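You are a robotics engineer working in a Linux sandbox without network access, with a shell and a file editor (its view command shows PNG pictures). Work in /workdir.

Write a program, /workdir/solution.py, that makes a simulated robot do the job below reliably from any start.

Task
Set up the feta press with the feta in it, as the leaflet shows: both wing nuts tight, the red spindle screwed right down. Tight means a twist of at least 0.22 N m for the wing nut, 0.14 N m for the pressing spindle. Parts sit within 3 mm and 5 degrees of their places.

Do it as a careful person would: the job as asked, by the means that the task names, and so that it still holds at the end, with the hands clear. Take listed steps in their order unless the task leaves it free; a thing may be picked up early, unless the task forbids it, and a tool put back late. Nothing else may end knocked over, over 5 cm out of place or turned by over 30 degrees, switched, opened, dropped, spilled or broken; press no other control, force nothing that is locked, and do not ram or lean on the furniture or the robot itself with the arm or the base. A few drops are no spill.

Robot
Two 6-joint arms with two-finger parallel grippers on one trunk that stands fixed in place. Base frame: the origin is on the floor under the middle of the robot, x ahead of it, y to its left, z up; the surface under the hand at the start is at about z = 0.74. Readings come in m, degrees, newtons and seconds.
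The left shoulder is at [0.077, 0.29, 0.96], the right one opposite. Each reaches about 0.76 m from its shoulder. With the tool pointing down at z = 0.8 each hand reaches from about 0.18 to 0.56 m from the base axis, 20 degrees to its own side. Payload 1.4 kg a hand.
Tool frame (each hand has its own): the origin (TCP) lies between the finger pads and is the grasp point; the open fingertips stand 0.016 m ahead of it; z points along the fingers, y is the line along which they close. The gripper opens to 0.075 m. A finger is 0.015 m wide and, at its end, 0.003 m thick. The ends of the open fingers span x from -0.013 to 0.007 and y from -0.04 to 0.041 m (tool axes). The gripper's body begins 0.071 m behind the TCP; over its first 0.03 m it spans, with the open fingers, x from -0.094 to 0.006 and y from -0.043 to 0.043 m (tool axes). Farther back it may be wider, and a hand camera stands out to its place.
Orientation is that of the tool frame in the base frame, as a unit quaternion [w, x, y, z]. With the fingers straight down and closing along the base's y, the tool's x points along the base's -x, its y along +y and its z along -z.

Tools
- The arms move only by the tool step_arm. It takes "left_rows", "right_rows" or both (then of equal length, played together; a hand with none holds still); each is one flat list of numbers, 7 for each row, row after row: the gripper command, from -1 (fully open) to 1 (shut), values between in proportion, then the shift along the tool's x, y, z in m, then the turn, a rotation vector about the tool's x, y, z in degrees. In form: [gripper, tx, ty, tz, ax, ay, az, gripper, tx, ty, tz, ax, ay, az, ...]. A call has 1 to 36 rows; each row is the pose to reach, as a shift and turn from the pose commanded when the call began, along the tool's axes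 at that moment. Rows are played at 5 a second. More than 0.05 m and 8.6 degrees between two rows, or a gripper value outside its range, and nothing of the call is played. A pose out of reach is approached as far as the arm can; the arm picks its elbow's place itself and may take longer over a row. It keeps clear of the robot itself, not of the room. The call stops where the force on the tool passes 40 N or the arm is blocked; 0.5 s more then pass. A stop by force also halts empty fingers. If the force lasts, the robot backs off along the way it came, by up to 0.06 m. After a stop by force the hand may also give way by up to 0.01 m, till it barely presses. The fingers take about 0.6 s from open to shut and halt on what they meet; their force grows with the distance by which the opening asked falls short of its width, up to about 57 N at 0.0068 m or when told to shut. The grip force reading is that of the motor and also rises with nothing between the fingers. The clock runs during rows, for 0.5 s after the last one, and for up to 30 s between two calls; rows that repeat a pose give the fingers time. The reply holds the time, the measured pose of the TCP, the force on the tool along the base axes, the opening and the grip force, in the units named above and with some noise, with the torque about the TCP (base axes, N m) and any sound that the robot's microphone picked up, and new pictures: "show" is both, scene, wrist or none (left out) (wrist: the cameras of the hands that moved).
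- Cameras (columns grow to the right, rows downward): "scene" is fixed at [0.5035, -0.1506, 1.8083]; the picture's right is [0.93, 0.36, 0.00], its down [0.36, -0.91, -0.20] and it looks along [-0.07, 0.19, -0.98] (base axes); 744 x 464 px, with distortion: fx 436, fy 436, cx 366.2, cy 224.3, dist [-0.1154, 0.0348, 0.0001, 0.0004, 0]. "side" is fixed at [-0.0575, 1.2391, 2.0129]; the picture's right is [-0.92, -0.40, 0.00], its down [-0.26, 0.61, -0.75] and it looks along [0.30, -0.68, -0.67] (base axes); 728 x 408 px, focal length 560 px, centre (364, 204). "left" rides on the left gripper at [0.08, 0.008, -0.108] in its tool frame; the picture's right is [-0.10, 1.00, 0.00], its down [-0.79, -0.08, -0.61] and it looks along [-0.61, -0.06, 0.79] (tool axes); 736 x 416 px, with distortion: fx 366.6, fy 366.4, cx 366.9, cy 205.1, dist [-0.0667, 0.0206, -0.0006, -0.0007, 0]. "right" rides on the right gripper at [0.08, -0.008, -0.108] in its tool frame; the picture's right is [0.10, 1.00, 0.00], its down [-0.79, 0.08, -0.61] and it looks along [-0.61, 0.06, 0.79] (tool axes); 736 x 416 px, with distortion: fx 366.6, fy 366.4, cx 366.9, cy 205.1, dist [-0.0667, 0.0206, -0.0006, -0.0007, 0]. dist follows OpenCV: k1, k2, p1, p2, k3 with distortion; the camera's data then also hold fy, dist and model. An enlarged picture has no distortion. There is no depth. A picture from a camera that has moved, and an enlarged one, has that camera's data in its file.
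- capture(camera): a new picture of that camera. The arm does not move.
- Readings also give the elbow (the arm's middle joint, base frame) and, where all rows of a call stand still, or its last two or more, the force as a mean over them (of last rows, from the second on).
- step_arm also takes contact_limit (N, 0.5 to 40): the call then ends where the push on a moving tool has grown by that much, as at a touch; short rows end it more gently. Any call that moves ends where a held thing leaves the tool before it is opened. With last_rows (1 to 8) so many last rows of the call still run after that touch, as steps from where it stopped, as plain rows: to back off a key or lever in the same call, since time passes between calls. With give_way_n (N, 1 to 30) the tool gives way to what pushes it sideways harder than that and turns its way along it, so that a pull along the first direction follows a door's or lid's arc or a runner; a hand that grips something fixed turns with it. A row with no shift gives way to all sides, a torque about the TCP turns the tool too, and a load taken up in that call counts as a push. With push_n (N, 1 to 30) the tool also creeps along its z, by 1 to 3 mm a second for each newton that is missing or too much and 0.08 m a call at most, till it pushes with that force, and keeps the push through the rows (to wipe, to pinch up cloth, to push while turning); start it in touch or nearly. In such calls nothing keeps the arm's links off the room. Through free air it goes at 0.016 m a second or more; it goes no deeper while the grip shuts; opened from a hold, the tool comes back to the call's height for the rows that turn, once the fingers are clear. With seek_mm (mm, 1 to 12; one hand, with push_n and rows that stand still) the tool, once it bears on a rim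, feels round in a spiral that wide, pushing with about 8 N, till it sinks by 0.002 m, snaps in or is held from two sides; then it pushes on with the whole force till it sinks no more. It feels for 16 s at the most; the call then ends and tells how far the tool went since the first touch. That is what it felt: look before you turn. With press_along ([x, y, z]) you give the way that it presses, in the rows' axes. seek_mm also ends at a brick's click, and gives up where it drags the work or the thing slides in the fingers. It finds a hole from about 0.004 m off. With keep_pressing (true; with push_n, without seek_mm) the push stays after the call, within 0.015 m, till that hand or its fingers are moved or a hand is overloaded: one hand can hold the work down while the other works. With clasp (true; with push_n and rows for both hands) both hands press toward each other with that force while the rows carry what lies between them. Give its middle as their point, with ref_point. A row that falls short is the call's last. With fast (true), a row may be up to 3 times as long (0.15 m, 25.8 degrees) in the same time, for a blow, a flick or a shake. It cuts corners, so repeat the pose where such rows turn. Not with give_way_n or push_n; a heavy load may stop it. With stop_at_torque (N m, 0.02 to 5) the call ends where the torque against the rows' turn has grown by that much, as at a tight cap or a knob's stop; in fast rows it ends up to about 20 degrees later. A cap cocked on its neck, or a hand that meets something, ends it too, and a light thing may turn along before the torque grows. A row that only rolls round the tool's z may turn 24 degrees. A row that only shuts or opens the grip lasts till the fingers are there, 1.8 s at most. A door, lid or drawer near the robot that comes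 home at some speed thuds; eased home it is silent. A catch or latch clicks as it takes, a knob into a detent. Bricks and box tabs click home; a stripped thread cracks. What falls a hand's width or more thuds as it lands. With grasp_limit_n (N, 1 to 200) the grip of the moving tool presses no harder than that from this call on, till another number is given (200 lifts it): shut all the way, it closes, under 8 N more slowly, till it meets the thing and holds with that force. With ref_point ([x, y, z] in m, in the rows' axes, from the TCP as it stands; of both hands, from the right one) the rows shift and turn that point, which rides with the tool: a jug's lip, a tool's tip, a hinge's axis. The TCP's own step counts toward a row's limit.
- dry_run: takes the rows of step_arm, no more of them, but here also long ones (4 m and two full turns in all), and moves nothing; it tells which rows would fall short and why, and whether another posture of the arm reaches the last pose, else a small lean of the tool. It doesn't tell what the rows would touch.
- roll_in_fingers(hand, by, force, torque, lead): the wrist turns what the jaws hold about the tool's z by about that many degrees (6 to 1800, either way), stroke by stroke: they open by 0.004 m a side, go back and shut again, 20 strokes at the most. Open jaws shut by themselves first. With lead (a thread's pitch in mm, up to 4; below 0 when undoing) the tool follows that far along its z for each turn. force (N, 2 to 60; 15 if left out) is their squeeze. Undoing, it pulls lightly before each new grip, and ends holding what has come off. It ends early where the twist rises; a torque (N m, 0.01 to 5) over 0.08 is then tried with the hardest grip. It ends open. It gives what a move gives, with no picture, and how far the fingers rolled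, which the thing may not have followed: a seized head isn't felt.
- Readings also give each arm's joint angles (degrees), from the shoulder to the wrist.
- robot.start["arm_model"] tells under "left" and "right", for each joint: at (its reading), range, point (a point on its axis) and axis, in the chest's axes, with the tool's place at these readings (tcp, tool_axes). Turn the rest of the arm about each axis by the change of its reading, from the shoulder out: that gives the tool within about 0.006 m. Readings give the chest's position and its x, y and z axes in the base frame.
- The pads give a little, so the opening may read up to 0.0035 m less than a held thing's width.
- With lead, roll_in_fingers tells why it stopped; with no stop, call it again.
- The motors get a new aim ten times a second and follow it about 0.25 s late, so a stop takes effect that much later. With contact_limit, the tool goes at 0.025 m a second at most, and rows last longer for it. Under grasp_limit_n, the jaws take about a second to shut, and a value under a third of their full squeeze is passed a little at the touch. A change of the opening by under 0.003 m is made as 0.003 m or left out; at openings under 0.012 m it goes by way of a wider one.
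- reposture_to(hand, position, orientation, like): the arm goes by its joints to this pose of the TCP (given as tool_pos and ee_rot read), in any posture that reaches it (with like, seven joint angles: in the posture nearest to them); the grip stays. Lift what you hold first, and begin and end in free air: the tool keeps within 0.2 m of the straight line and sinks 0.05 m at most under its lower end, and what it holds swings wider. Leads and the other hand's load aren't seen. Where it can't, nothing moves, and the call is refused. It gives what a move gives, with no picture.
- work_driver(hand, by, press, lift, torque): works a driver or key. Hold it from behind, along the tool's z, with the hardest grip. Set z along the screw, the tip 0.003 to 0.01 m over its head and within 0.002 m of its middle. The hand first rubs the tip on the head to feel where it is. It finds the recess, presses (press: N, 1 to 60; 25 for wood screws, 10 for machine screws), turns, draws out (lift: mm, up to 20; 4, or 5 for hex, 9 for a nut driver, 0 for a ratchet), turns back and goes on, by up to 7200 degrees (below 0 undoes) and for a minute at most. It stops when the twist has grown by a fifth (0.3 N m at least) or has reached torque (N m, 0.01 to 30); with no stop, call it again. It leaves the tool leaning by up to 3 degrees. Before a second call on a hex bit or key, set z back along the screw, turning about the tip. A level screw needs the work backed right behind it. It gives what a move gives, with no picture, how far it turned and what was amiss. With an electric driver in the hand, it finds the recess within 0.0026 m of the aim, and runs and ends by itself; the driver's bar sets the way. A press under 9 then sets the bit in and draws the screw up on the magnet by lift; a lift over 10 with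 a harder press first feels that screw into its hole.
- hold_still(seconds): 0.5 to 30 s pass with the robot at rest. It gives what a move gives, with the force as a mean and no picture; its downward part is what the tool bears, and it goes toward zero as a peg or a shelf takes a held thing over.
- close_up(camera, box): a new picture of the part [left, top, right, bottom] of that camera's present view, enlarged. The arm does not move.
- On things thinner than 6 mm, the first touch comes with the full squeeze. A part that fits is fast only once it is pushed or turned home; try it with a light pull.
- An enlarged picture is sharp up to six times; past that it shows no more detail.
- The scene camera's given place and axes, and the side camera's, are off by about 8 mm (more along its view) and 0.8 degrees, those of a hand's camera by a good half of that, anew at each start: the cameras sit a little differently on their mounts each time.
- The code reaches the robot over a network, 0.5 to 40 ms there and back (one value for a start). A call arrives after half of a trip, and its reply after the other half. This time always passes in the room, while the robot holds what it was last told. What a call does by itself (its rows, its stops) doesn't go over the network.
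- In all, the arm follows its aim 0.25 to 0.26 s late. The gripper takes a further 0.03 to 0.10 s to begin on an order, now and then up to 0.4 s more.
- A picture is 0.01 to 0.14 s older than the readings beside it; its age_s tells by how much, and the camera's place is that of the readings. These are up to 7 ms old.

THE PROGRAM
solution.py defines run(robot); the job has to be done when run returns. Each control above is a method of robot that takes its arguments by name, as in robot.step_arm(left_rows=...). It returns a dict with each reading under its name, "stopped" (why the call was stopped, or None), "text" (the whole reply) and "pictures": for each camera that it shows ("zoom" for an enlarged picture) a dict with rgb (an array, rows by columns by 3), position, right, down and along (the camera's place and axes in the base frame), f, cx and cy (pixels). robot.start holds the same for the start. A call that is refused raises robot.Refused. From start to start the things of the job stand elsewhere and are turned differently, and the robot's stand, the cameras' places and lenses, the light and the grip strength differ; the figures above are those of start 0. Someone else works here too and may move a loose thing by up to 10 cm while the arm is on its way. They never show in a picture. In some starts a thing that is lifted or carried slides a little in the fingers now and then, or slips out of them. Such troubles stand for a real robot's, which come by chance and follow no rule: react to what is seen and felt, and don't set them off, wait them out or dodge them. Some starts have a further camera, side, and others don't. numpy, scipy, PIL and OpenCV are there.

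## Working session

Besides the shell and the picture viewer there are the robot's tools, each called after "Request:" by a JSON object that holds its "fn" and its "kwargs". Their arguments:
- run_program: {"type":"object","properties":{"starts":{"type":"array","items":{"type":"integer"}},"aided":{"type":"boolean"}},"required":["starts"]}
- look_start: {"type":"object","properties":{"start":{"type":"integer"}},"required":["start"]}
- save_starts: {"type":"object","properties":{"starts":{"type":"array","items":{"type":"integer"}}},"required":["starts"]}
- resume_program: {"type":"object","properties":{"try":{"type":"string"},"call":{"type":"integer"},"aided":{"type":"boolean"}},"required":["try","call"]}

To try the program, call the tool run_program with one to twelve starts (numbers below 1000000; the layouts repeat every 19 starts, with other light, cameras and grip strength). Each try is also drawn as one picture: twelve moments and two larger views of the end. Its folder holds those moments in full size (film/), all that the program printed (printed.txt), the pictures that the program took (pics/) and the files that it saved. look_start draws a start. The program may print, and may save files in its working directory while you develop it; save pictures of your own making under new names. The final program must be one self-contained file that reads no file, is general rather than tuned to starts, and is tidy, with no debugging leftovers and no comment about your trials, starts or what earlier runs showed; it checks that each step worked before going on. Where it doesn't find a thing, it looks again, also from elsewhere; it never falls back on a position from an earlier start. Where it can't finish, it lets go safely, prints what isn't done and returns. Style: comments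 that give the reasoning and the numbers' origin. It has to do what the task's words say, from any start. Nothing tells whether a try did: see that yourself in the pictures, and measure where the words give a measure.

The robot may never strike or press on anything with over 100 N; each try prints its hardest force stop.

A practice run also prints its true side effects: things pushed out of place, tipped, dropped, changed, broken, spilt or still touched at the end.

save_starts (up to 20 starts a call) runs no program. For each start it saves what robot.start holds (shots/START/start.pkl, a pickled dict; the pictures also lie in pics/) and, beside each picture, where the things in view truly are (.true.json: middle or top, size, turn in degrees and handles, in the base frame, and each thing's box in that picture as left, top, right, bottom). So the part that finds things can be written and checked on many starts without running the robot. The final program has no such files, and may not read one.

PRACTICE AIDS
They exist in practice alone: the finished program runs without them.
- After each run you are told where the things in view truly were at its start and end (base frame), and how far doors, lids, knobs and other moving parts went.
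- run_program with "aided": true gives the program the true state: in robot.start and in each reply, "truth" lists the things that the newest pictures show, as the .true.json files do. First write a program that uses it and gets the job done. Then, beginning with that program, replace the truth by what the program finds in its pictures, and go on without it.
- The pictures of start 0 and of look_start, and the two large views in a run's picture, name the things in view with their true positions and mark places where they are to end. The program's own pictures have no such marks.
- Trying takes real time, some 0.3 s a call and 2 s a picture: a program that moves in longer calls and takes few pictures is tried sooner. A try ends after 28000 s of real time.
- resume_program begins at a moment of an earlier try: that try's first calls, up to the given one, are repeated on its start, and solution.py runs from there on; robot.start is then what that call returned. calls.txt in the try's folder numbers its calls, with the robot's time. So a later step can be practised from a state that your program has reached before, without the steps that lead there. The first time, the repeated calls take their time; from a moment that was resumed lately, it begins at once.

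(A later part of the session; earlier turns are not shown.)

```bash
cd /workdir; cat dev/src/p60*.py
```

```text
# --------------------------------------------------------------------------------------
# Room for the gripper: a map of heights, widened by three margins
# --------------------------------------------------------------------------------------
MARGINS = np.array([1.5, 4.5, 9]) * MM  # for fingertips, fingers and everything farther back


def probes_of(shape, spacing):
    """Points that leave no wider gap on the surface, so that no rod can pass between them."""
    points = np.vstack([shape.points, shape.cloud])
    kept, away = [], np.full(len(points), np.inf)
    while away.max() > spacing:
        kept.append(away.argmax())
        away = np.minimum(away, np.linalg.norm(points - points[kept[-1]], axis=1))
    return points[kept]


FINGER_PROBES, PALM_PROBES = np.vstack([FINGERS[1].points[FINGERS[1].points[:, 2] > 0], probes_of(FINGERS[1], 7.5 * MM)]), probes_of(PALM, 11 * MM)
PROBES = np.vstack([FINGER_PROBES, FINGER_PROBES * [1, -1, 1], PALM_PROBES]).astype("f4")
PROBE_SIDE = np.repeat([1, -1, 0], [len(FINGER_PROBES), len(FINGER_PROBES), len(PALM_PROBES)]).astype("f4")
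PROBE_LEVEL = np.digitize(-PROBES[:, 2], [5 * MM, 35 * MM])
# The robot's own shoulder beam, arm bases and mast.
TRUNK = Shape([(block((-76, 168), (-440, 440), (810, 852)), "black"), (cylinder(50, 850, 1500), "black")] +
              [(cylinder(65, 850, 1000, (60, y)), "black") for y in (-300, 300)], step=200)


class Relief:
    CORNER, CELL, CELLS = np.array([-0.05, -0.7]), 1.5 * MM, (700, 1000)

    def __init__(self, world, without=()):
        self.height = np.full(self.CELLS, TABLE, "f4")
        self.add(TRUNK, np.eye(4))
        for thing in world.things:
            if thing not in without and not isinstance(thing.parent, Arm):
                self.add(thing.shape, thing.T)
        discs = [cv2.getStructuringElement(cv2.MORPH_ELLIPSE, (2 * round(m / self.CELL) + 1,) * 2) for m in MARGINS]
        self.widened = np.array([cv2.dilate(self.height, disc) + m for disc, m in zip(discs, MARGINS)], "f4")

    def add(self, shape, T):
        for corners, planes in zip(shape.corners, shape.planes):
            corners, normals = apply(T, corners), planes[:, :3] @ T[:3, :3].T
            cells = (corners[:, :2] - self.CORNER) / self.CELL
            low, high = np.clip([cells.min(0), cells.max(0) + 2], 0, self.CELLS).astype(int)
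            if (high > low).all():
                inside = np.zeros(high - low, "u1")
                cv2.fillConvexPoly(inside, cv2.convexHull(np.round((cells - low)[:, ::-1] * 16).astype("i4")), 1, shift=4)
                x, y = (self.CORNER[k] + self.CELL * np.arange(low[k], high[k]) for k in (0, 1))
                top = np.full(high - low, corners[:, 2].max())
                for n, d in zip(normals, planes[:, 3] - normals @ T[:3, 3]):
                    if n[2] > 0.3:
                        top = np.minimum(top, -(d + n[0] * x[:, None] + n[1] * y) / n[2])
                part = self.height[low[0]:high[0], low[1]:high[1]]
                part[:] = np.where(inside, np.maximum(part, top), part)

    def cells(self, points):
        at = np.clip(((points[..., :2] - self.CORNER.astype("f4")) / self.CELL + 0.5).astype("i4"), 0, np.array(self.CELLS, "i4") - 1)
        return at[..., 0] * self.CELLS[1] + at[..., 1]

    def tops(self, points):
        """The greatest height within 4.5 mm of each point."""
        return self.widened[1].take(self.cells(points)) - MARGINS[1]

    def lack(self, points, level):
        """How far the points (last axis but one) would have to rise to be clear; below zero they are."""
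        return (self.widened.take(self.cells(points) + level * self.height.size) - points[..., 2]).max(-1)

    def gripper_lack(self, tools, widths, level=PROBE_LEVEL):
        tools = tools.astype("f4")
        points = PROBES @ tools[:, :3, :3].transpose(0, 2, 1) + tools[:, None, :3, 3]
        points += (np.reshape(widths, (-1, 1)).astype("f4") / 2 * PROBE_SIDE)[..., None] * tools[:, None, :3, 1]
        return self.lack(points, level)


# --------------------------------------------------------------------------------------
# Grasps
# --------------------------------------------------------------------------------------
def around(step=15):
    return [rot(Z, a) @ X for a in range(0, 180, step)]


# For each kind: middle of the pinch (mm), closing axis, width (mm), how far the tips go past it (mm), cost.
PINCHES = {
    "base": [((x, 0, 45), axis, 8, 6, 0) for x in (-88, 88) for axis in around()],
    "tray": [((x, y, 12), Y, 2.6, 6, abs(x) / 50) for x in (-22, 0, 22) for y in (-46, 46)] +
            [((x, y, 12), X, 2.6, 6, 0.6 + abs(y) / 50) for x in (-68.6, 68.6) for y in (-24, 0, 24)],
    "drain": [((x, y, z), X, 7.9, 6, abs(y) / 20 + (z > 18) * 0.4) for x in (-60.5, 60.5) for y in (-5, 0, 5) for z in (17, 21)] +
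             [((x, 0, 20), Y, 28, 6, 0) for x in (-60, 60)],
    "mould": [((0, 0, 44), Y, 66, 8, 0)] + [((0, y, 46), Y, 3.5, 8, 0.4) for y in (-31.2, 31.2)] +
             [((x, y, 46), X, 3.5, 8, 0.8 + abs(y) / 50) for x in (-53.7, 53.7) for y in (-14, 0, 14)],
    "feta": [((x, 0, 33), Y, 55, 5, abs(x) / 5) for x in (-22, 0, 22)],  # off its middle only if it is stuck aslant
    "plate": [((0, 0, 23), axis, 25.8, 6, 0) for axis in around()],
    "tube": [((0, 0, 75), axis, 17.8, 7, 0) for axis in around()] + [((0, 0, z), X, 17.8, 2.5, 0.5) for z in (75, 55)],
    # Squeezed across its diagonal, the bar can be reached by a leaning tool, though it sits less firmly.
    # The lower fingertip then comes within 1 mm of the board, unless the pinch is shallower.
    "bar": [((x, 0, 9), rot(X, a) @ Y, 32 * np.cos(a * DEG) + 13.8 * np.sin(abs(a) * DEG), 6 + abs(a) / 8, abs(x) / 40 + abs(a) / 14)
            for x in (-28, -14, 0, 14, 28) for a in (-32, -24, -12, 0, 12, 24, 32)] +
           [((x, 0, 9), rot(X, a) @ Y, 34.8, 6.5, abs(x) / 40 + 3.5) for x in (-14, 0, 14) for a in (-24, 24)],
    # By its wing tips (aslant if it has rolled onto one of them), or by its hub.
    "nut": [((0, 0, 16.5), rot(Z, a) @ X, 41.6 - abs(a) / 18, 4, 0.2 + abs(a) / 18) for a in (-18, 0, 18)] + [((0, 0, 8), Y, 17, 5, 0)],
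    "spindle": [((0, 0, 56), axis, 42.3, 7, 0) for axis in around(60) @ rot(Z, 30)] +
               [((0, 0, 56), axis, 47, 7, 0.4) for axis in around(60)] + [((0, 0, 31), axis, 10.8, 7, 0.3) for axis in around(30)],
}
SQUEEZE = {"feta": 7, "base": 20, "tray": 30, "mould": 30, "tube": 30}  # N, for what is soft, thin or only guided; else all there is
WIDE, NARROW = 14 * MM, 7 * MM  # by how much the jaws stand open beyond the pinch
BACK_OFF, LIFT, HOVER = 40 * MM, 26 * MM, 7 * MM  # LIFT clears the pegs, cradles and holder
REGRIP = 1.5  # the cost of putting a thing down on the way; leaning the tool by 50 degrees costs 1


def opened(width, by):
    """Under 12 mm the jaws would go by way of a wider opening."""
    return np.clip(width + by, 12.5 * MM, OPEN)


def clears(tool, opening, cloud, margin):
    """Whether the fingers keep the margin from all points, and the palm 5 mm."""
    return all(part.depth(apply(inv(where), cloud)).max() < -(5 * MM if part is PALM else margin) for part, where in gripper(tool, min(opening, OPEN)))


@functools.cache
def grasps_of(kind):
    """Tool poses in a thing's frame, each pinch from all sides and either way round; their widths and costs."""
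    rows, cloud = [], SHAPES[kind].cloud
    for at, axis, width, past, cost in PINCHES[kind]:
        for y, lean in itertools.product((axis, -np.asarray(axis)), np.arange(-105, 106, 7.5 if kind == "nut" else 15)):
            z = rot(y, lean) @ unit(-Z + y * y[2])
            T = pose(np.array(at) * MM + (past - 16) * MM * z, np.c_[np.cross(y, z), y, z])
            if all(clears(T, width * MM + by, cloud, 0.8 * MM) for by in (NARROW / 2, WIDE)):
                rows.append((T, width * MM, cost))
    return [np.array(column) for column in zip(*rows)]


def moved(tools, up=0.0, back=0.0):
    tools = tools.copy()
    tools[..., :3, 3] -= back * tools[..., :3, 2]
    tools[..., 2, 3] += up
    return tools


def strain(arm, tools, rise):
    """The cost of working at these tool poses, of backing off from them and of rising by rise. A camera
    that looks far from straight down sees little of what lies under the fingers."""
    room = np.min([leeway(arm.aims(T)) for T in (tools, moved(tools, up=rise), moved(tools, back=BACK_OFF))], 0)
    lean, gaze = (np.arccos(np.clip(-tools[..., 2, :3] @ way, -1, 1)) / DEG for way in (Z, arm.camera.local[:3, 2]))
    return np.where(room > 0, np.maximum(1 - room / 12, 0) ** 2 * 1.5 + (lean / 50) ** 2 + (np.maximum(gaze - 45, 0) / 35) ** 2, np.inf)


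def way_in(relief, tools, openings):
    """By how much the gripper would have to rise to come clear along its own axis to each pose."""
    return np.max([relief.gripper_lack(moved(tools, back=back), openings) for back in (0, BACK_OFF / 2, BACK_OFF)], 0)


def take_costs(arm, relief, tools, widths, costs):
    """Adds to the costs that of taking hold at each tool pose."""
    costs = costs + strain(arm, tools, LIFT)
    k = np.flatnonzero(np.isfinite(costs))
    lack = way_in(relief, tools[k], opened(widths[k], NARROW))
    costs[k] += np.select([lack > MARGINS[0], lack > 0], [np.inf, 2.7])
    k = k[lack <= 0]
    costs[k] += 0.7 * (way_in(relief, tools[k], opened(widths[k], WIDE)) > 0)
    return costs


def put_costs(arm, relief, tools, widths, costs, seat, spare=MARGINS[0]):
    """Adds to the costs that of letting go at each tool pose, or as far above it as the seat allows."""
    arrivals = [leeway(arm.aims(leant(arm.hand, moved(tools, up=seat.clear), lean))) > 0 for lean in (0, 8, 16)]
    costs = costs + strain(arm, tools, seat.entry + 2 * HOVER) + np.select(arrivals, [0, 0.3, 1], np.inf)
    k = np.flatnonzero(np.isfinite(costs))
    lack = way_in(relief, tools[k], opened(widths[k], NARROW)).clip(0)
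    costs[k] += np.where(lack <= seat.fall + spare, lack / 0.02 + 2 * (lack > seat.fall), np.inf)
    return costs


class Seat:
    """Where a thing is to be let go on another (None: in the room). entry: how far above that it meets
    what guides it; fall: from how far above that it may be let go if the fingers lack room; within:
    how far off to the side it may end; suits: adds costs for the grasps that won't do; ends: where it
    comes to rest, if it is let go tipped."""

    def __init__(self, on, local, entry=0.0, fall=0.0, within=np.inf, suits=None, ends=None):
        self.on, self.local, self.entry, self.fall, self.within, self.suits = on, local, entry, fall, within, suits
        self.ends = local if ends is None else ends

    @property
    def T(self):
        return self.local if self.on is None else self.on.T @ self.local

    @property
    def clear(self):
        """How high above the seat a load arrives: on the press, over its rods, in case it has been moved."""
        return max(self.entry + 25 * MM, TABLE + ROD_TOP + 12 * MM - self.T[2, 3] if self.on else 0)


def free_seats(world, relief, thing, near, count):
    """Level places on and between the boards where a thing can be put down for a new grip; more of them
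    near the points near, and turned as it is now. A nut rights itself from a tip of up to 44 degrees."""
    rng, shape, kind = np.random.default_rng(), thing.shape, thing.kind
    boards = np.array([board.T[:2, 3] for board in world.all("green board", "white board")] or [near[0][:2]])
    low, high = boards.min(0) - (0.17, 0.12), boards.max(0) + (0.17, 0.12)
    low[0] = max(low[0], world.edge + 0.03)
    ways = [(rest, 0) for rest, _ in RESTS[kind][:1]] + [(UPRIGHT, tip) for tip in ([-24, -12, 12, 24] if kind == "nut" else [])]
    seats = []
    for _ in range(40 * count):
        at = near[rng.integers(len(near))][:2] + rng.normal(size=2) * rng.uniform(0.04, 0.2)
        (rest, tip), turn = ways[rng.integers(len(ways))], rot(Z, yaw_of(thing.T) + rng.choice([20, 180]) * rng.normal())
        points = np.r_[at, 0] + (shape.cloud - shape.middle) @ (turn @ rest).T
        heights = relief.height.take(relief.cells(np.vstack([points + 10 * MM * way for way in (X, -X, Y, -Y)])))
        if np.ptp(heights) < 2 * MM and heights[0] < TABLE + 1.5 * BOARD and ((points[:, :2] > low) & (points[:, :2] < high)).all():
            rests = pose(np.r_[at, heights.mean() - points[:, 2].min()] - turn @ rest @ shape.middle, turn @ rest)
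            edge = pose(-np.sign(tip) * HUB * Y)
            frail = kind in ("feta", "tube") or (kind == "nut" and rest is UPRIGHT)  # would dent or topple
            fall = 2 if frail else 15 if kind == "bar" else 8  # mm; a slanting finger ends 12 mm below the bar
            seats.append(Seat(None, rests @ edge @ pose(R=rot(X, tip)) @ inv(edge), fall=fall * MM, ends=rests))
            if len(seats) == count:
                break
    return seats


def next_leg(world, thing, seats, known=()):
    """The arm, grasp and seat of the first leg of the best way to bring a thing to one of the seats.
    Where one grip can't do it well, the way leads over one or two places on the table, new or known."""
    arms, (grasps, widths, own) = list(world.arms.values()), grasps_of(thing.kind)
    relief, holder = Relief(world, [thing]), thing.parent if thing.parent in arms else None
    for tried in thing.tried:  # what has failed once may well fail again
        own = own + 0.6 * (np.linalg.norm((grasps - tried)[:, :3, 2:] * [1, 30], axis=(1, 2)) < 0.4) * (np.abs(grasps[:, :3, 1] @ tried[:3, 1]) > 0.93)
    if holder:
        grasps, widths, own = np.vstack([grasps, [inv(thing.local)]]), np.r_[widths, holder.width], np.r_[own, np.inf]

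    def taking(T, among):
        return np.array([take_costs(arm, relief, T @ grasps, widths, np.where(ok, own, np.inf)) for arm, ok in zip(arms, among)])

    def putting(seat, among):
        return np.array([put_costs(arm, relief, seat.T @ grasps, widths, np.where(ok, 0.0, np.inf) + (seat.suits(arm, seat, grasps) if seat.suits else 0), seat)
                         for arm, ok in zip(arms, among)])

    every = np.ones((2, len(grasps)), bool)
    first, last = taking(thing.T, every & (not holder)), np.array([putting(seat, every) for seat in seats])
    if holder:
        first[arms.index(holder), -1] = 0
    totals, stops = first + last, list(seats)
    for twice in (False, True):
        if totals.min() < (2 * REGRIP + 5 if twice else REGRIP + 1.5):
            break
        places = free_seats(world, relief, thing, [thing.T[:3, 3], seats[0].T[:3, 3]], 300) + list(known)
        if not places:
            break
        down = np.array([putting(place, twice | np.isfinite(first)) for place in places]) + REGRIP
        up = np.array([taking(place.ends, twice | np.isfinite(last).any(0)) for place in places])
        onward = (up + last.min(0)).min((1, 2))
        if twice:
            onward = (up + (down + onward[:, None, None]).min(0)).min((1, 2))
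        totals, stops = np.concatenate([totals, first + down + onward[:, None, None]]), stops + places
    if not np.isfinite(totals.min()):
        return None
    stop, arm, k = np.unravel_index(totals.argmin(), totals.shape)
    return arms[arm], grasps[k], widths[k], stops[stop]
```

```bash
cd /workdir; ls runs | tail -12; cat dev/lg; dev/lg runs/040_start117 552 568 330 2>&1 | head -70
```

```text
038_start98
039_start0
040_start111
040_start112
040_start114
040_start115
040_start117
040_start120
040_start123
040_start124
040_start125
040_start127
#!/bin/bash
# lg run from to  : compact view of a log by call number
grep -v "joints allow a turn about the tool's z of: \[[-0-9., ]*\]$" /workdir/runs/$1/log.txt | awk -v a=${2:-0} -v b=${3:-99999} '($1+0>=a && $1+0<=b) || $1 !~ /^[0-9]+$/' | sed -e 's/  */ /g' -e 's/\[ /[/g' -e 's/ \]/]/g' -e 's/ sd \[.*//' | cut -c1-${4:-210}
grep: /workdir/runs/runs/040_start117/log.txt: No such file or directory
```

```bash
cd /workdir; cat dev/src/p40*.py | head -150
```

```text
# --------------------------------------------------------------------------------------
# The arms. Joints: swing, shoulder, elbow, wrist pitch, wrist yaw, roll; lengths from arm_model.
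# --------------------------------------------------------------------------------------
HIP = {"left": np.array([0.06, 0.3, 0.96]), "right": np.array([0.06, -0.3, 0.96])}  # swing axis at shoulder height
SHOULDER, UPPER, FORE, CRANK, WRIST = 0.02, 0.264, 0.2522, 13.76, 0.0738
TCP = np.array([0.0443, 0, 0.1665])  # from the wrist yaw joint, in the tool's axes
# A little inside the joints' ranges; past these values of elbow and pitch the controller leans the tool.
LOWEST, HIGHEST = np.array([-140, -60, 36, -80, -80, -116]), np.array([140, 110, 168, 83, 80, 116])


def forward(hand, q):
    """The tool's pose at joint angles q, and each joint's point and axis."""
    swing, shoulder, elbow, pitch, yaw, roll = q * DEG
    out, aside = np.array([np.cos(swing), np.sin(swing), 0]), np.array([-np.sin(swing), np.cos(swing), 0])
    leans = [shoulder, shoulder + elbow - CRANK * DEG, shoulder + elbow + pitch, shoulder + elbow + pitch + np.pi / 2]
    upper, fore, wrist, across = np.sin(leans)[:, None] * out + np.cos(leans)[:, None] * Z
    points = np.cumsum([HIP[hand], SHOULDER * out, UPPER * upper, FORE * fore, WRIST * wrist, 0 * Z], 0)
    z, y = np.cos(yaw) * wrist + np.sin(yaw) * aside, np.cos(yaw) * aside - np.sin(yaw) * wrist
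    R = np.array([np.cos(roll) * across + np.sin(roll) * y, np.cos(roll) * y - np.sin(roll) * across, z]).T
    return pose(points[5] + R @ TCP, R), points, np.array([Z, aside, aside, aside, -across, z])


def joints(hand, T, elbow=CRANK):
    """Joint angles for one tool pose or an array of them. What lies too far out for that much bend at the
    elbow (left out: a straight arm, which is out of range) is drawn in, at its height."""
    x, z = T[..., :3, 0], T[..., :3, 2]
    w = T[..., :3, 3] - T[..., :3, :3] @ TCP - HIP[hand]
    swing = np.arctan2(w[..., 1], w[..., 0])
    cos, sin = np.cos(swing), np.sin(swing)
    yaw = np.arcsin(np.clip(z[..., 1] * cos - z[..., 0] * sin, -1, 1))
    lean = np.arctan2(z[..., 0] * cos + z[..., 1] * sin, z[..., 2]) % (2 * np.pi)
    across = np.stack([np.cos(lean) * cos, np.cos(lean) * sin, -np.sin(lean)], -1)
    roll = np.arctan2(-np.sum(across * T[..., :3, 1], -1), np.sum(across * x, -1))
    v = w[..., 2] - WRIST * np.cos(lean)
    most = np.sqrt(np.maximum(UPPER ** 2 + FORE ** 2 + 2 * UPPER * FORE * np.cos((elbow - CRANK) * DEG) - v ** 2, 0))
    u = np.minimum(np.hypot(w[..., 0], w[..., 1]) - SHOULDER - WRIST * np.sin(lean), most)
    far = np.hypot(u, v)
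    shoulder = np.arctan2(u, v) - np.arccos(np.clip((UPPER ** 2 + far ** 2 - FORE ** 2) / (2 * UPPER * far), -1, 1))
    elbow = np.arccos(np.clip((far ** 2 - UPPER ** 2 - FORE ** 2) / (2 * UPPER * FORE), -1, 1)) + CRANK * DEG
    return np.stack([swing, shoulder, elbow, lean - shoulder - elbow, yaw, roll], -1) / DEG


def leeway(q):
    """Degrees to the nearest joint limit."""
    return np.minimum(q - LOWEST, HIGHEST - q).min(-1)


def leant(hand, tools, degrees):
    """The tool poses, turned about the TCP so that the fingers point outward by that much more."""
    tools, axes = np.array(tools), np.cross(unit((tools[..., :3, 3] - HIP[hand]) * [1, 1, 0]), Z)
    tools[..., :3, :3] = Rotation.from_rotvec(axes * degrees * DEG).as_matrix() @ tools[..., :3, :3]
    return tools


def attainable(hand, T, solve):
    """T or, where that is too far out or too high for the arm, T leant as much as it takes, up to 20 degrees."""
    tools = leant(hand, np.array([T] * 11), np.arange(0, 21, 2)[:, None])
    q = solve(tools)
    fine = (q[:, 2] > LOWEST[2]) & (q[:, 3] < HIGHEST[3])
    return tools[fine.argmax() if fine.any() else -1]


def weight_torques(T, points, axes):
    """Rough torques (N m) of the arm's own weight on its joints, which its sag goes with."""
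    middles = np.vstack([(points[1:4] + points[2:5]) / 2, points[4], apply(T, np.array([-0.04, 0, -0.09]))])
    weights = 9.8 * np.array([1.2, 1.0, 0.45, 0.4, 0.7])
    return np.array([axes[j] @ np.cross(weights[k:] @ (middles[k:] - points[j]), -Z) for j, k in enumerate([0, 0, 1, 2, 3, 4])])


def about(p):
    """Takes a small motion (shift, turn about the origin) to the same motion as (shift, turn about p)."""
    A = np.eye(6)
    A[:3, 3:] = -skew(p)
    return A


def turned(R):
    return np.kron(np.eye(2), R)


def spread(mm, degrees):
    """A covariance of nudges; one figure or three for each half."""
    return np.diag(np.r_[np.ones(3) * mm * MM, np.ones(3) * degrees * DEG] ** 2)


# --------------------------------------------------------------------------------------
# One Kalman filter over the poses of all things and cameras and over the arms' errors
# --------------------------------------------------------------------------------------
class Thing:
    """Something with a pose on a parent: None (the room), another Thing or an Arm."""

    def __init__(self, world, kind, local, cov, parent=None):
        self.kind, self.shape, self.local, self.parent = kind, SHAPES.get(kind), local, parent
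        self.index, self.tried = world.grow(cov, self), []  # tried: the grasps on it that haven't ended well

    @property
    def T(self):
        return self.local if self.parent is None else self.parent.T @ self.local

    def slopes(self, n):
        """How the filter's n unknowns move this thing."""
        J = np.zeros((6, n)) if self.parent is None else self.parent.slopes(n)
        J[:, self.index] = about(-self.T[:3, 3]) @ turned(np.eye(3) if self.parent is None else self.parent.T[:3, :3])
        return J

    def correct(self, d):
        self.local = nudge(self.local, d)


class Arm:
    """The true tool pose is the read one with: an offset in each joint, a sag of each joint by its
    torque, a shift of the whole arm, a small rest that is new in each posture, and the play in the
    swing joint's gears, by which it lags behind its motor."""
    REST = np.r_[np.full(3, 0.7 * MM), np.full(3, 0.25 * DEG), 0.05 * DEG]
    PLAY = 0.12  # degrees to either side, as the hand's camera shows after moves to and fro

    def __init__(self, world, hand, reply):
        self.hand, self.world, self.parent = hand, world, None
        self.grip, self.held, self.pinch, self.asked = -1.0, None, 0.0, None  # pinch: the opening with which it took hold
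        self.errors, self.lag = np.r_[np.zeros(6), np.array([0, 0, 0, 0.4, 0, 0]) * DEG, np.zeros(10)], 0.0
        sigmas = np.r_[np.array([1, 1, 1, 3, 2, 3, 0, 0.2, 0.2, 0.4, 0.4, 0.2]) * DEG, [0.008] * 3, self.REST]
        self.index = world.grow(np.diag(sigmas ** 2), self)
        self.read = None
        self.note(reply)
        self.camera = Thing(world, hand, inv(self.read) @ Picture(reply["pictures"][hand]).told, spread(4.5, 0.35), self)

    def note(self, reply):
        w, x, y, z = reply[self.hand + "_ee_rot"]
        read = pose(reply[self.hand + "_tool_pos"], Rotation.from_quat([x, y, z, w]).as_matrix())
        q = joints(self.hand, read)
        if self.read is not None:
            moved, swung = gap(self.read, read), q[0] - self.q[0]
            self.lag = np.clip(self.lag - swung, -self.PLAY, self.PLAY)
            keep = np.exp(-np.r_[[np.linalg.norm(moved[:3]) / 0.2 + np.linalg.norm(moved[3:]) / (60 * DEG)] * 6, abs(swung) / self.PLAY])
            rest, P = self.index[15:], self.world.P
            self.errors[15:] *= keep
            P[rest] *= keep[:, None]
            P[:, rest] *= keep
            P[rest, rest] += (1 - keep ** 2) * self.REST ** 2
        self.read, self.q, self.width = read, q, reply[self.hand + "_gripper_width"]
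        self.correct(0)

    def bent(self, q):
        """By how many degrees the joints truly stand past these readings."""
        bent = (self.errors[:6] + self.errors[6:12] * weight_torques(*forward(self.hand, q))) / DEG
        bent[0] += self.lag + self.errors[21] / DEG
        return bent
```

```bash
cd /workdir; dev/lg 040_start117 548 570 330 2>&1 | head -70; ls runs/040_start117/film
```

```text
 548 807.7 see bar left f366 True [0.80 0.88 n223] [0.80 0.87 n223] d [0.9 -1. -0.1 0.1 0. -0.5]
 548 807.7 see tube left f366 True [0.79 0.50 n49] d [0. 0.3 0. 0. 0. 0.]
 548 807.7 see mould left f366 True [0.84 1.00 n75] d [0.4 -0.1 -0.1 -0. -0. 0.]
 548 807.7 see nut left f366 True [0.71 0.50 n217] [0.71 0.50 n217] d [0. 0.2 -0.1 -0.1 0. 9.8]
 549 807.7 see nut left f1034 True [0.68 0.48 n217] d [-0. 0. -0.1 -0. 0. 0.3]
 550 809.6 step l 3 p [503.6 228.1 886.6] q [-6 54 46 76 -3 -25] w59.4 g0 F [0.5, -0.1, 0.5] M [-0.03, 0.01, 0.01] 
 551 810.6 step l 2 p [501.3 228.5 881.8] q [-6 54 48 75 -3 -25] w59.4 g0 F [3.4, -0.1, 0.9] M [0.0, 0.0, 0.01] 
 552 811.5 step l 2 p [503.6 228.8 885.3] q [-6 54 46 76 -3 -25] w59.4 g0 F [-0.5, 0.6, -0.4] M [0.01, 0.0, -0.02] 
 553 812.5 step l 2 p [501.5 228.4 883.6] q [-6 54 48 75 -3 -25] w59.4 g0 F [3.4, -0.5, 0.7] M [0.01, 0.02, -0.01] 
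 553 812.5 steer miss [-1.2 -0.1 -0.7 -0. 0.2 0.]
 554 813.6 step l 1 {'grasp_limit_n': 60} p [502.8 228.3 885.1] q [-6 53 48 75 -3 -25] w15.7 g55 F [1.9, -0.26, 1.36] M [0.1, 0.08, -0.03] 
 555 815.0 step l 25 {'stop_at_torque': 0.33} p [503.7 229. 885.1] q [-8 55 45 76 -2 -12] w15.1 g55 F [0.0, 0.3, 0.0] M [-0.12, -0.08, -0.16] STOP stopped in row 4 (left hand): the torque grew by the amount asked; the commanded pose is now the measured one
 555 815.0 ### stroke roll -25..-12 lean 0 z 21.2 True
 556 816.1 step l 1 p [503.3 228.4 885.4] q [-8 55 45 76 -2 -13] w59.4 g0 F [-0.64, 0.28, -0.28] M [0.0, -0.04, 0.01] 
 557 817.2 step l 2 p [539.5 222.6 920.6] q [-8 58 30 79 -3 -13] w59.4 g0 F [-4.0, 0.8, -2.0] M [-0.09, -0.35, 0.01] 
 558 817.2 see bar left f366 True [0.53 0.81 n86] [0.77 0.93 n98] d [17.5 -1.9 3.4 0.6 -1.6 0.8]
 558 817.2 see nut left f366 True [0.70 0.53 n223] [0.70 0.53 n223] d [-0.8 -0. 1.1 -0.2 -0.8 8.8]
 559 817.2 see nut left f969 False [0.23 0.30 n222] d [0. 0. 0. 0. -0. 0.]
 559 817.2 CHECKPOINT nut-1 after call 559
 559 817.2 >> drag
 559 817.2 plan_drag left grasp [-92.3 -2.5 53.7] z [0.43, 0.25, -0.87] from [461.4 164.7] 47 to [398. 122.3] 41 stretch 0.422
 559 817.2 route rows 30 cpu 0.1
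 560 823.2 step l 30 p [522.9 215. 928.] q [-9 55 33 81 -2 -12] w59.4 g0 F [2.1, -0.2, -0.2] M [-0.03, -0.25, 0.0] 
 560 823.2 text: left hand out of reach, approached as far as the arm can: row 2 (row 2: joint 4 at its end (1 is at the shoulder); short by 0.014 m and 4.0 degrees)
 560 823.2 route rows 28 cpu 0.1
 561 829.4 step l 28 p [357.8 83.6 880.2] q [-51 50 68 82 19 48] w59.4 g0 F [0.2, 0.3, -0.4] M [-0.01, -0.03, -0.02] 
 561 829.4 route rows 7 cpu 0.1
 562 831.5 step l 7 p [389.7 74.4 874.1] q [-49 54 62 80 24 48] w59.4 g0 F [-1.4, -6.5, 12.7] M [0.14, 0.3, 0.22] 
 563 831.5 see base left f366 True [0.29 0.41 n243] [0.58 0.74 n206] d [-22.5 1.3 -2.8 -0.5 2.6 -0.8]
 563 831.5 see mould left f366 True [0.81 1.00 n118] d [-0.1 0.2 -0.7 -0. -0. 0.]
 563 831.5 see bar left f366 True [0.80 1.00 n148] d [-0.4 0.9 -0.4 -0.3 0. -0.3]
 564 832.9 step l 1 {'grasp_limit_n': 200} p [380.8 78.3 874.4] q [-49 54 62 82 22 48] w31.6 g1 F [-4.95, -7.57, 11.89] M [0.12, 0.2, 0.17] 
 565 833.8 step l 3 p [376.8 83.1 876.5] q [-50 52 66 80 24 48] w31.3 g0 F [-0.6, -6.1, 7.4] M [0.09, 0.11, 0.05] STOP stopped in row 3 (left hand): the force on the tool passed its limit at 50 N (the readings are from after the 
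 565 833.8 text: stops so far: 1, the hardest at 50 N
 565 833.8 !! drag the arm was stopped on its way
 565 833.8 TROUBLE the arm was stopped on its way
 565 833.8 >> recover 
 565 833.8 >> take_stock
 565 833.8 route rows 34 cpu 0.1
 566 841.3 step l 34 p [97.5 536.1 989.8] q [81 6 97 78 0 1] w31.3 g0 F [0.01, -0.19, -0.07] M [0.02, 0.05, 0.01] 
 566 841.3 text: stops so far: 1, the hardest at 50 N
00_0s.png
01_59s.png
02_111s.png
03_154s.png
04_245s.png
05_327s.png
06_511s.png
07_716s.png
08_841s.png
09_989s.png
10_1227s.png
11_1363s.png
```

```bash
cd /workdir; cat dev/src/p85*.py; sed -n 555,560p runs/040_start117/calls.txt | cut -c1-400; sed -n 150,175p dev/src/p40*.py
```

```text
# --------------------------------------------------------------------------------------
# Screwing
# --------------------------------------------------------------------------------------
class Thread:
    """In mm: pitch; the height on the base at which the part meets its thread; how far the thread's tapered
    start takes it in; the height at which it is down; the height and width of the pinch on it. first, period:
    the turns (degrees) of the fingers round it at which they fit. torque: where to stop (N m). slant: the
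    most that the tool may lean as it is set on."""

    def __init__(self, pitch, mouth, taper, home, pinch, width, first, period, torque, slant):
        self.pitch, self.mouth, self.taper, self.home, self.width = np.array([pitch, mouth, taper, home, width]) * MM
        self.torque, self.slant = torque, slant
        # The wrist lies 44 mm beside the fingers. Leaning towards the camera brings it over the thread, which saves reach.
        turns = [rot(Z, yaw) @ DOWN @ rot(Y, -lean) for yaw in range(first, first + 360, period) for lean in (0, 8, 16)]
        self.grasps = np.array([pose(pinch * MM * Z - 11 * MM * R[:, 2], R) for R in turns])


# The torques are half as much again as asked for, and short of the 0.55 N m that turn the whole press.
# A nut's hub creeps in the pads till a wing bears on a finger, 16 degrees on; half of that is given ahead.
THREADS = {"nut": Thread(1.25, 134, 2.5, 124.8, 9.5, 17, -8, 180, 0.33, 35), "spindle": Thread(4, 124.8, 4.2, 104, 56, 42.3, 0, 60, 0.22, 62)}
CLEAR_OF_WINGS = 0.06  # the opening for turning back round a nut (42 mm) or the knob (47 mm)
NOTCH = 6  # degrees a row; the torque stop acts 0.25 s late, by when this adds 0.1 N m


def screwed(centre, degrees, sink=0.0):
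    """A clockwise turn, as seen from above, about the vertical through centre."""
    return pose(centre - sink * Z, rot(Z, -degrees)) @ pose(-centre)


def arcs(arm, centre, tools, margin=4):
    """By how many degrees the arm can screw on from each tool pose; below zero, it can't get there."""
    free = leeway(arm.aims(np.array([screwed(centre, NOTCH * k) @ tools for k in range(35)]))) > margin
    return NOTCH * (np.cumprod(free, 0).sum(0) - 1)


class Fitter(Hauler):
    def turn(self, arm, centre, T, angles, pitch=0.0, **options):
        """Leads the tool through T, screwed on by each of the angles."""
        readings = [forward(arm.hand, arm.aim(screwed(centre, a, pitch * a / 360) @ T))[0] for a in angles]
        return self.play(arm, readings + readings[-1:], **options)

    def stroke(self, arm, thing, side, **options):
        """Screws the held part on as far as the arm goes. Tells whether it has met the torque."""
        thread = THREADS[thing.kind]
        centre = apply(self.world.base.T, side * ROD_X * X)
        angles = np.arange(NOTCH, max(arcs(arm, centre, arm.T[None], margin=0)[0], NOTCH) + 1, NOTCH)
        clear = Relief(self.world).gripper_lack(np.array([screwed(centre, a) @ arm.T for a in angles]), CLEAR_OF_WINGS) < MARGINS[0]
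        stopped = self.turn(arm, centre, arm.T, angles[:max(np.cumprod(clear).sum(), 1)], thread.pitch, **options)
        self.world.loosen(self.world.base, NUDGED)
        return "torque" in (stopped or "")

    def leave_on_thread(self, arm, thing, side):
        """Opens the jaws far enough to turn back round the part."""
        base = self.world.base
        on_base = inv(base.T) @ thing.T
        self.world.reset(thing, base.T @ pose((side * ROD_X, 0, on_base[2, 3]), rot(Z, yaw_of(on_base))), spread((0.2, 0.2, 1), (0.3, 0.3, 4)), base)
        arm.held = None
        self.jaws(arm, CLEAR_OF_WINGS)

    def turn_back(self, arm, centre, T):
        """Anticlockwise to the pose T, with time to settle there."""
        back = wrap(yaw_of(T[:, 1:]) - yaw_of(arm.T[:, 1:]) - 100) + 100
        self.turn(arm, centre, T, [*np.linspace(back, 0, int(abs(back) / 15) + 2), 0, 0], fast=not arm.held)

    def start_thread(self, thing, side):
        """Sets the part on its thread and gives it a first turn under a light push."""
        thread, relief = THREADS[thing.kind], Relief(self.world, [thing])

        def suits(arm, seat, grasps):
            arc = np.zeros(len(grasps))
            upright = -grasps[:, 2, 2] > np.cos(thread.slant * DEG)
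            arc[upright] = arcs(arm, seat.T[:3, 3], seat.T @ grasps[upright])
            for a in (35, 70):
                k = np.flatnonzero(arc >= 70)
                arc[k] *= relief.gripper_lack(screwed(seat.T[:3, 3], a) @ seat.T @ grasps[k], CLEAR_OF_WINGS) < 0
            return np.where(arc >= 70, (np.maximum(180 - arc, 0) / 90) ** 2, np.inf)

        seats = [Seat(self.world.base, pose((side * ROD_X, 0, thread.mouth), rot(Z, yaw)), suits=suits) for yaw in range(0, 360, 15)]
        arm, seat = self.fetch(thing, seats)

        def entered():
            aside, above, _ = misfit(thing, seat)
            return aside < 5 * MM and above < 1.1 * MM - thread.taper

        for aside in ASIDES:
            self.line_up(arm, seat, HOVER, aside)
            self.feel(arm, moved(arm.T, up=-misfit(thing, seat)[1] - 11 * MM), 4)
            sought = not entered()
            if sought:
                self.seek(arm)
            self.check_aim(arm, seat)
            if entered() or (sought and max(misfit(thing, seat)[:2]) < 1.3 * MM):  # turning shakes in what stands in the middle
                start = arm.T
                self.world.tie(thing, self.world.base, seat.T, spread((1, 1, 1000), 90))
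                with contextlib.suppress(Lost):  # the readings will have to do: what has caught mustn't be carried off
                    self.stroke(arm, thing, side, **downward(arm, 3))
                    self.check_aim(arm, seat)
                if entered():  # else it would topple when let go
                    self.leave_on_thread(arm, thing, side)
                    self.move(arm, moved(arm.T, back=BACK_OFF))
                    return
                self.turn_back(arm, seat.T[:3, 3], start)
            self.move(arm, moved(arm.T, up=HOVER))
        raise Trouble(f"the {thing.kind} doesn't find its thread")

    def next_grip(self, thing, busy):
        """The arm and grasp that allow the longest stroke; the busy arm and an upright tool are preferred."""
        thread = THREADS[thing.kind]
        tools = thing.T @ thread.grasps
        clear = Relief(self.world, [thing]).gripper_lack(tools, CLEAR_OF_WINGS) < MARGINS[0]
        arc = np.array([arcs(arm, thing.T[:3, 3], tools) for arm in self.arms]) * clear
        worth = np.minimum(arc, 190) - 500 * (1 + thread.grasps[:, 2, 2]) + 60 * np.array([[arm is busy] for arm in self.arms])
        arm, k = np.unravel_index(np.where(arc >= 2 * NOTCH, worth, -np.inf).argmax(), arc.shape)
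        if arc[arm, k] < 2 * NOTCH:
            raise Trouble(f"the {thing.kind} is out of reach for turning")
        return self.arms[arm], thread.grasps[k]

    def screw_down(self, thing, side):
        """Turns the part stroke by stroke, till it has met the torque in two strokes running."""
        thread, busy, stops = THREADS[thing.kind], None, 0
        for _ in range(int((thread.mouth - thread.home) / thread.pitch * 3) + 8):
            arm, grasp = self.next_grip(thing, busy)
            if arm is busy:
                self.turn_back(arm, thing.T[:3, 3], thing.T @ grasp)
                self.find_in_place(arm, thing)
                self.steer(arm, thing.T @ grasp)
            else:
                if busy:
                    self.move(busy, moved(busy.T, back=BACK_OFF))
                self.approach(arm, thing, grasp, CLEAR_OF_WINGS - WIDE)
            busy, height = arm, thing.local[2, 3]
            self.grip(arm, thing, thread.width, 60)
            self.world.attach(thing, arm, STILL)
            push = downward(arm, 3) if height > thread.mouth - thread.taper - 2 * MM else {}  # the thread may not have caught yet
            stops = stops + 1 if self.stroke(arm, thing, side, stop_at_torque=thread.torque, **push) else 0
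            self.leave_on_thread(arm, thing, side)
            if stops == 2:
                break
        self.move(arm, moved(arm.T, back=BACK_OFF))
        self.find_in_place(arm, thing)
        high = thing.local[2, 3] - thread.home
        if stops < 2 or high > 2.5 * MM:
            raise Trouble(f"the {thing.kind} is {high / MM:.0f} mm from down and {'stuck' if stops else 'not tight'}")

    def find_in_place(self, arm, thing):
        """Measures a part on its thread, which may not have followed the fingers all the way."""
        picture = self.snap(arm)
        self.check_press(picture, arm.camera, thing)
        if not self.look_at(arm, thing, STILL, SCREWED, picture=picture):
            raise Lost(thing, "isn't on its thread")
555 815.0 s step_arm
556 816.1 s step_arm
557 817.2 s step_arm
558 817.2 s capture
559 817.6 s close_up
560 823.2 s step_arm

    def true(self, q):
        return nudge(shifted(forward(self.hand, q + self.bent(q))[0], self.errors[12:15]), self.errors[15:21])

    def aim(self, T):
        """The joint readings at which the tool truly is at T. A swing of under 0.04 degrees (0.3 mm) isn't
        worth crossing the play for."""
        q = joints(self.hand, shifted(nudge(T, -self.errors[15:21]), -self.errors[12:15]))
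        q = q - self.bent(q - self.bent(q))
        swing = q[0] - self.q[0]
        q[0] += self.lag + np.sign(swing) * self.PLAY if abs(swing) > 0.04 else -swing
        return q

    def aims(self, tools):
        """The same to a degree, for many poses at once."""
        return joints(self.hand, tools - np.pad(self.errors[12:15, None], ((0, 1), (3, 0)))) - self.bent(np.array([0, 30, 70, 65, 0, 0]))

    def correct(self, d):
        self.errors = self.errors + d
        self.T = self.true(self.q)

    def slopes(self, n):
        T, points, axes = forward(self.hand, self.q + self.bent(self.q))
        turns = np.c_[np.cross(points + self.errors[12:15], axes), axes].T
        J = np.zeros((6, n))
        J[:, self.index] = np.c_[turns, turns * weight_torques(T, points, axes), np.eye(6)[:, :3], about(-self.T[:3, 3]), turns[:, 0]]
```

```bash
cd /workdir; grep -h "out of reach" runs/040_start*/log.txt | cut -c1-220 | head -40; grep -c "out of reach" runs/040_start*/log.txt
```

```text
 514  776.8     text: right hand out of reach, approached as far as the arm can: row 1 (row 1: joint 4 at its end (1 is at the shoulder); short by 0.007 m and 0.0 degrees)
 684 1071.6     text: left hand out of reach, approached as far as the arm can: row 1 (row 1: the arm can't take that pose from this posture; short by 0.0 m and 3.0 degrees)
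 685 1072.4     text: left hand out of reach, approached as far as the arm can: row 1 (row 1: joint 4 at its end (1 is at the shoulder); short by 0.009 m and 0.0 degrees)
 692 1080.2     text: left hand out of reach, approached as far as the arm can: row 1 (row 1: joint 4 at its end (1 is at the shoulder); short by 0.003 m and 2.0 degrees)
 697 1083.8     text: left hand out of reach, approached as far as the arm can: row 1 (row 1: joint 4 at its end (1 is at the shoulder); short by 0.005 m and 1.0 degrees)
 699 1085.4     text: left hand out of reach, approached as far as the arm can: row 1 (row 1: joint 4 at its end (1 is at the shoulder); short by 0.004 m and 1.0 degrees)
 790 1195.3     text: left hand out of reach, approached as far as the arm can: row 2 (row 2: joint 6 at its end (1 is at the shoulder); short by 0.002 m and 6.0 degrees)
 791 1196.1     text: left hand out of reach, approached as far as the arm can: row 1 (row 1: joint 6 at its end (1 is at the shoulder); short by 0.003 m and 5.0 degrees)
 792 1196.8     text: left hand out of reach, approached as far as the arm can: row 1 (row 1: joint 6 at its end (1 is at the shoulder); short by 0.003 m and 5.0 degrees)
 793 1197.5     text: left hand out of reach, approached as far as the arm can: row 1 (row 1: joint 6 at its end (1 is at the shoulder); short by 0.004 m and 5.0 degrees)
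 797 1201.8     text: left hand out of reach, approached as far as the arm can: row 2 (row 2: joint 6 at its end (1 is at the shoulder); short by 0.001 m and 5.0 degrees)
 808 1217.9     text: left hand out of reach, approached as far as the arm can: row 1 (row 1: joint 6 at its end (1 is at the shoulder); short by 0.005 m and 1.0 degrees)
 809 1218.6     text: left hand out of reach, approached as far as the arm can: row 1 (row 1: joint 6 at its end (1 is at the shoulder); short by 0.005 m and 1.0 degrees)
 810 1219.3     text: left hand out of reach, approached as far as the arm can: row 1 (row 1: joint 6 at its end (1 is at the shoulder); short by 0.003 m and 1.0 degrees)
 560  823.2     text: left hand out of reach, approached as far as the arm can: row 2 (row 2: joint 4 at its end (1 is at the shoulder); short by 0.014 m and 4.0 degrees)
 507  750.0     text: left hand out of reach, approached as far as the arm can: row 1 (row 1: joint 4 at its end (1 is at the shoulder); short by 0.016 m and 0.0 degrees)
 765 1219.2     text: right hand out of reach, approached as far as the arm can: row 1 (row 1: joint 4 at its end (1 is at the shoulder); short by 0.009 m and 0.0 degrees)
 530  734.2     text: left hand out of reach, approached as far as the arm can: row 1 (row 1: joint 4 at its end (1 is at the shoulder); short by 0.012 m and 1.0 degrees)
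runs/040_start111/log.txt:0
runs/040_start112/log.txt:0
runs/040_start114/log.txt:6
runs/040_start115/log.txt:8
runs/040_start117/log.txt:1
runs/040_start120/log.txt:1
runs/040_start123/log.txt:0
runs/040_start124/log.txt:0
runs/040_start125/log.txt:1
runs/040_start127/log.txt:1
```

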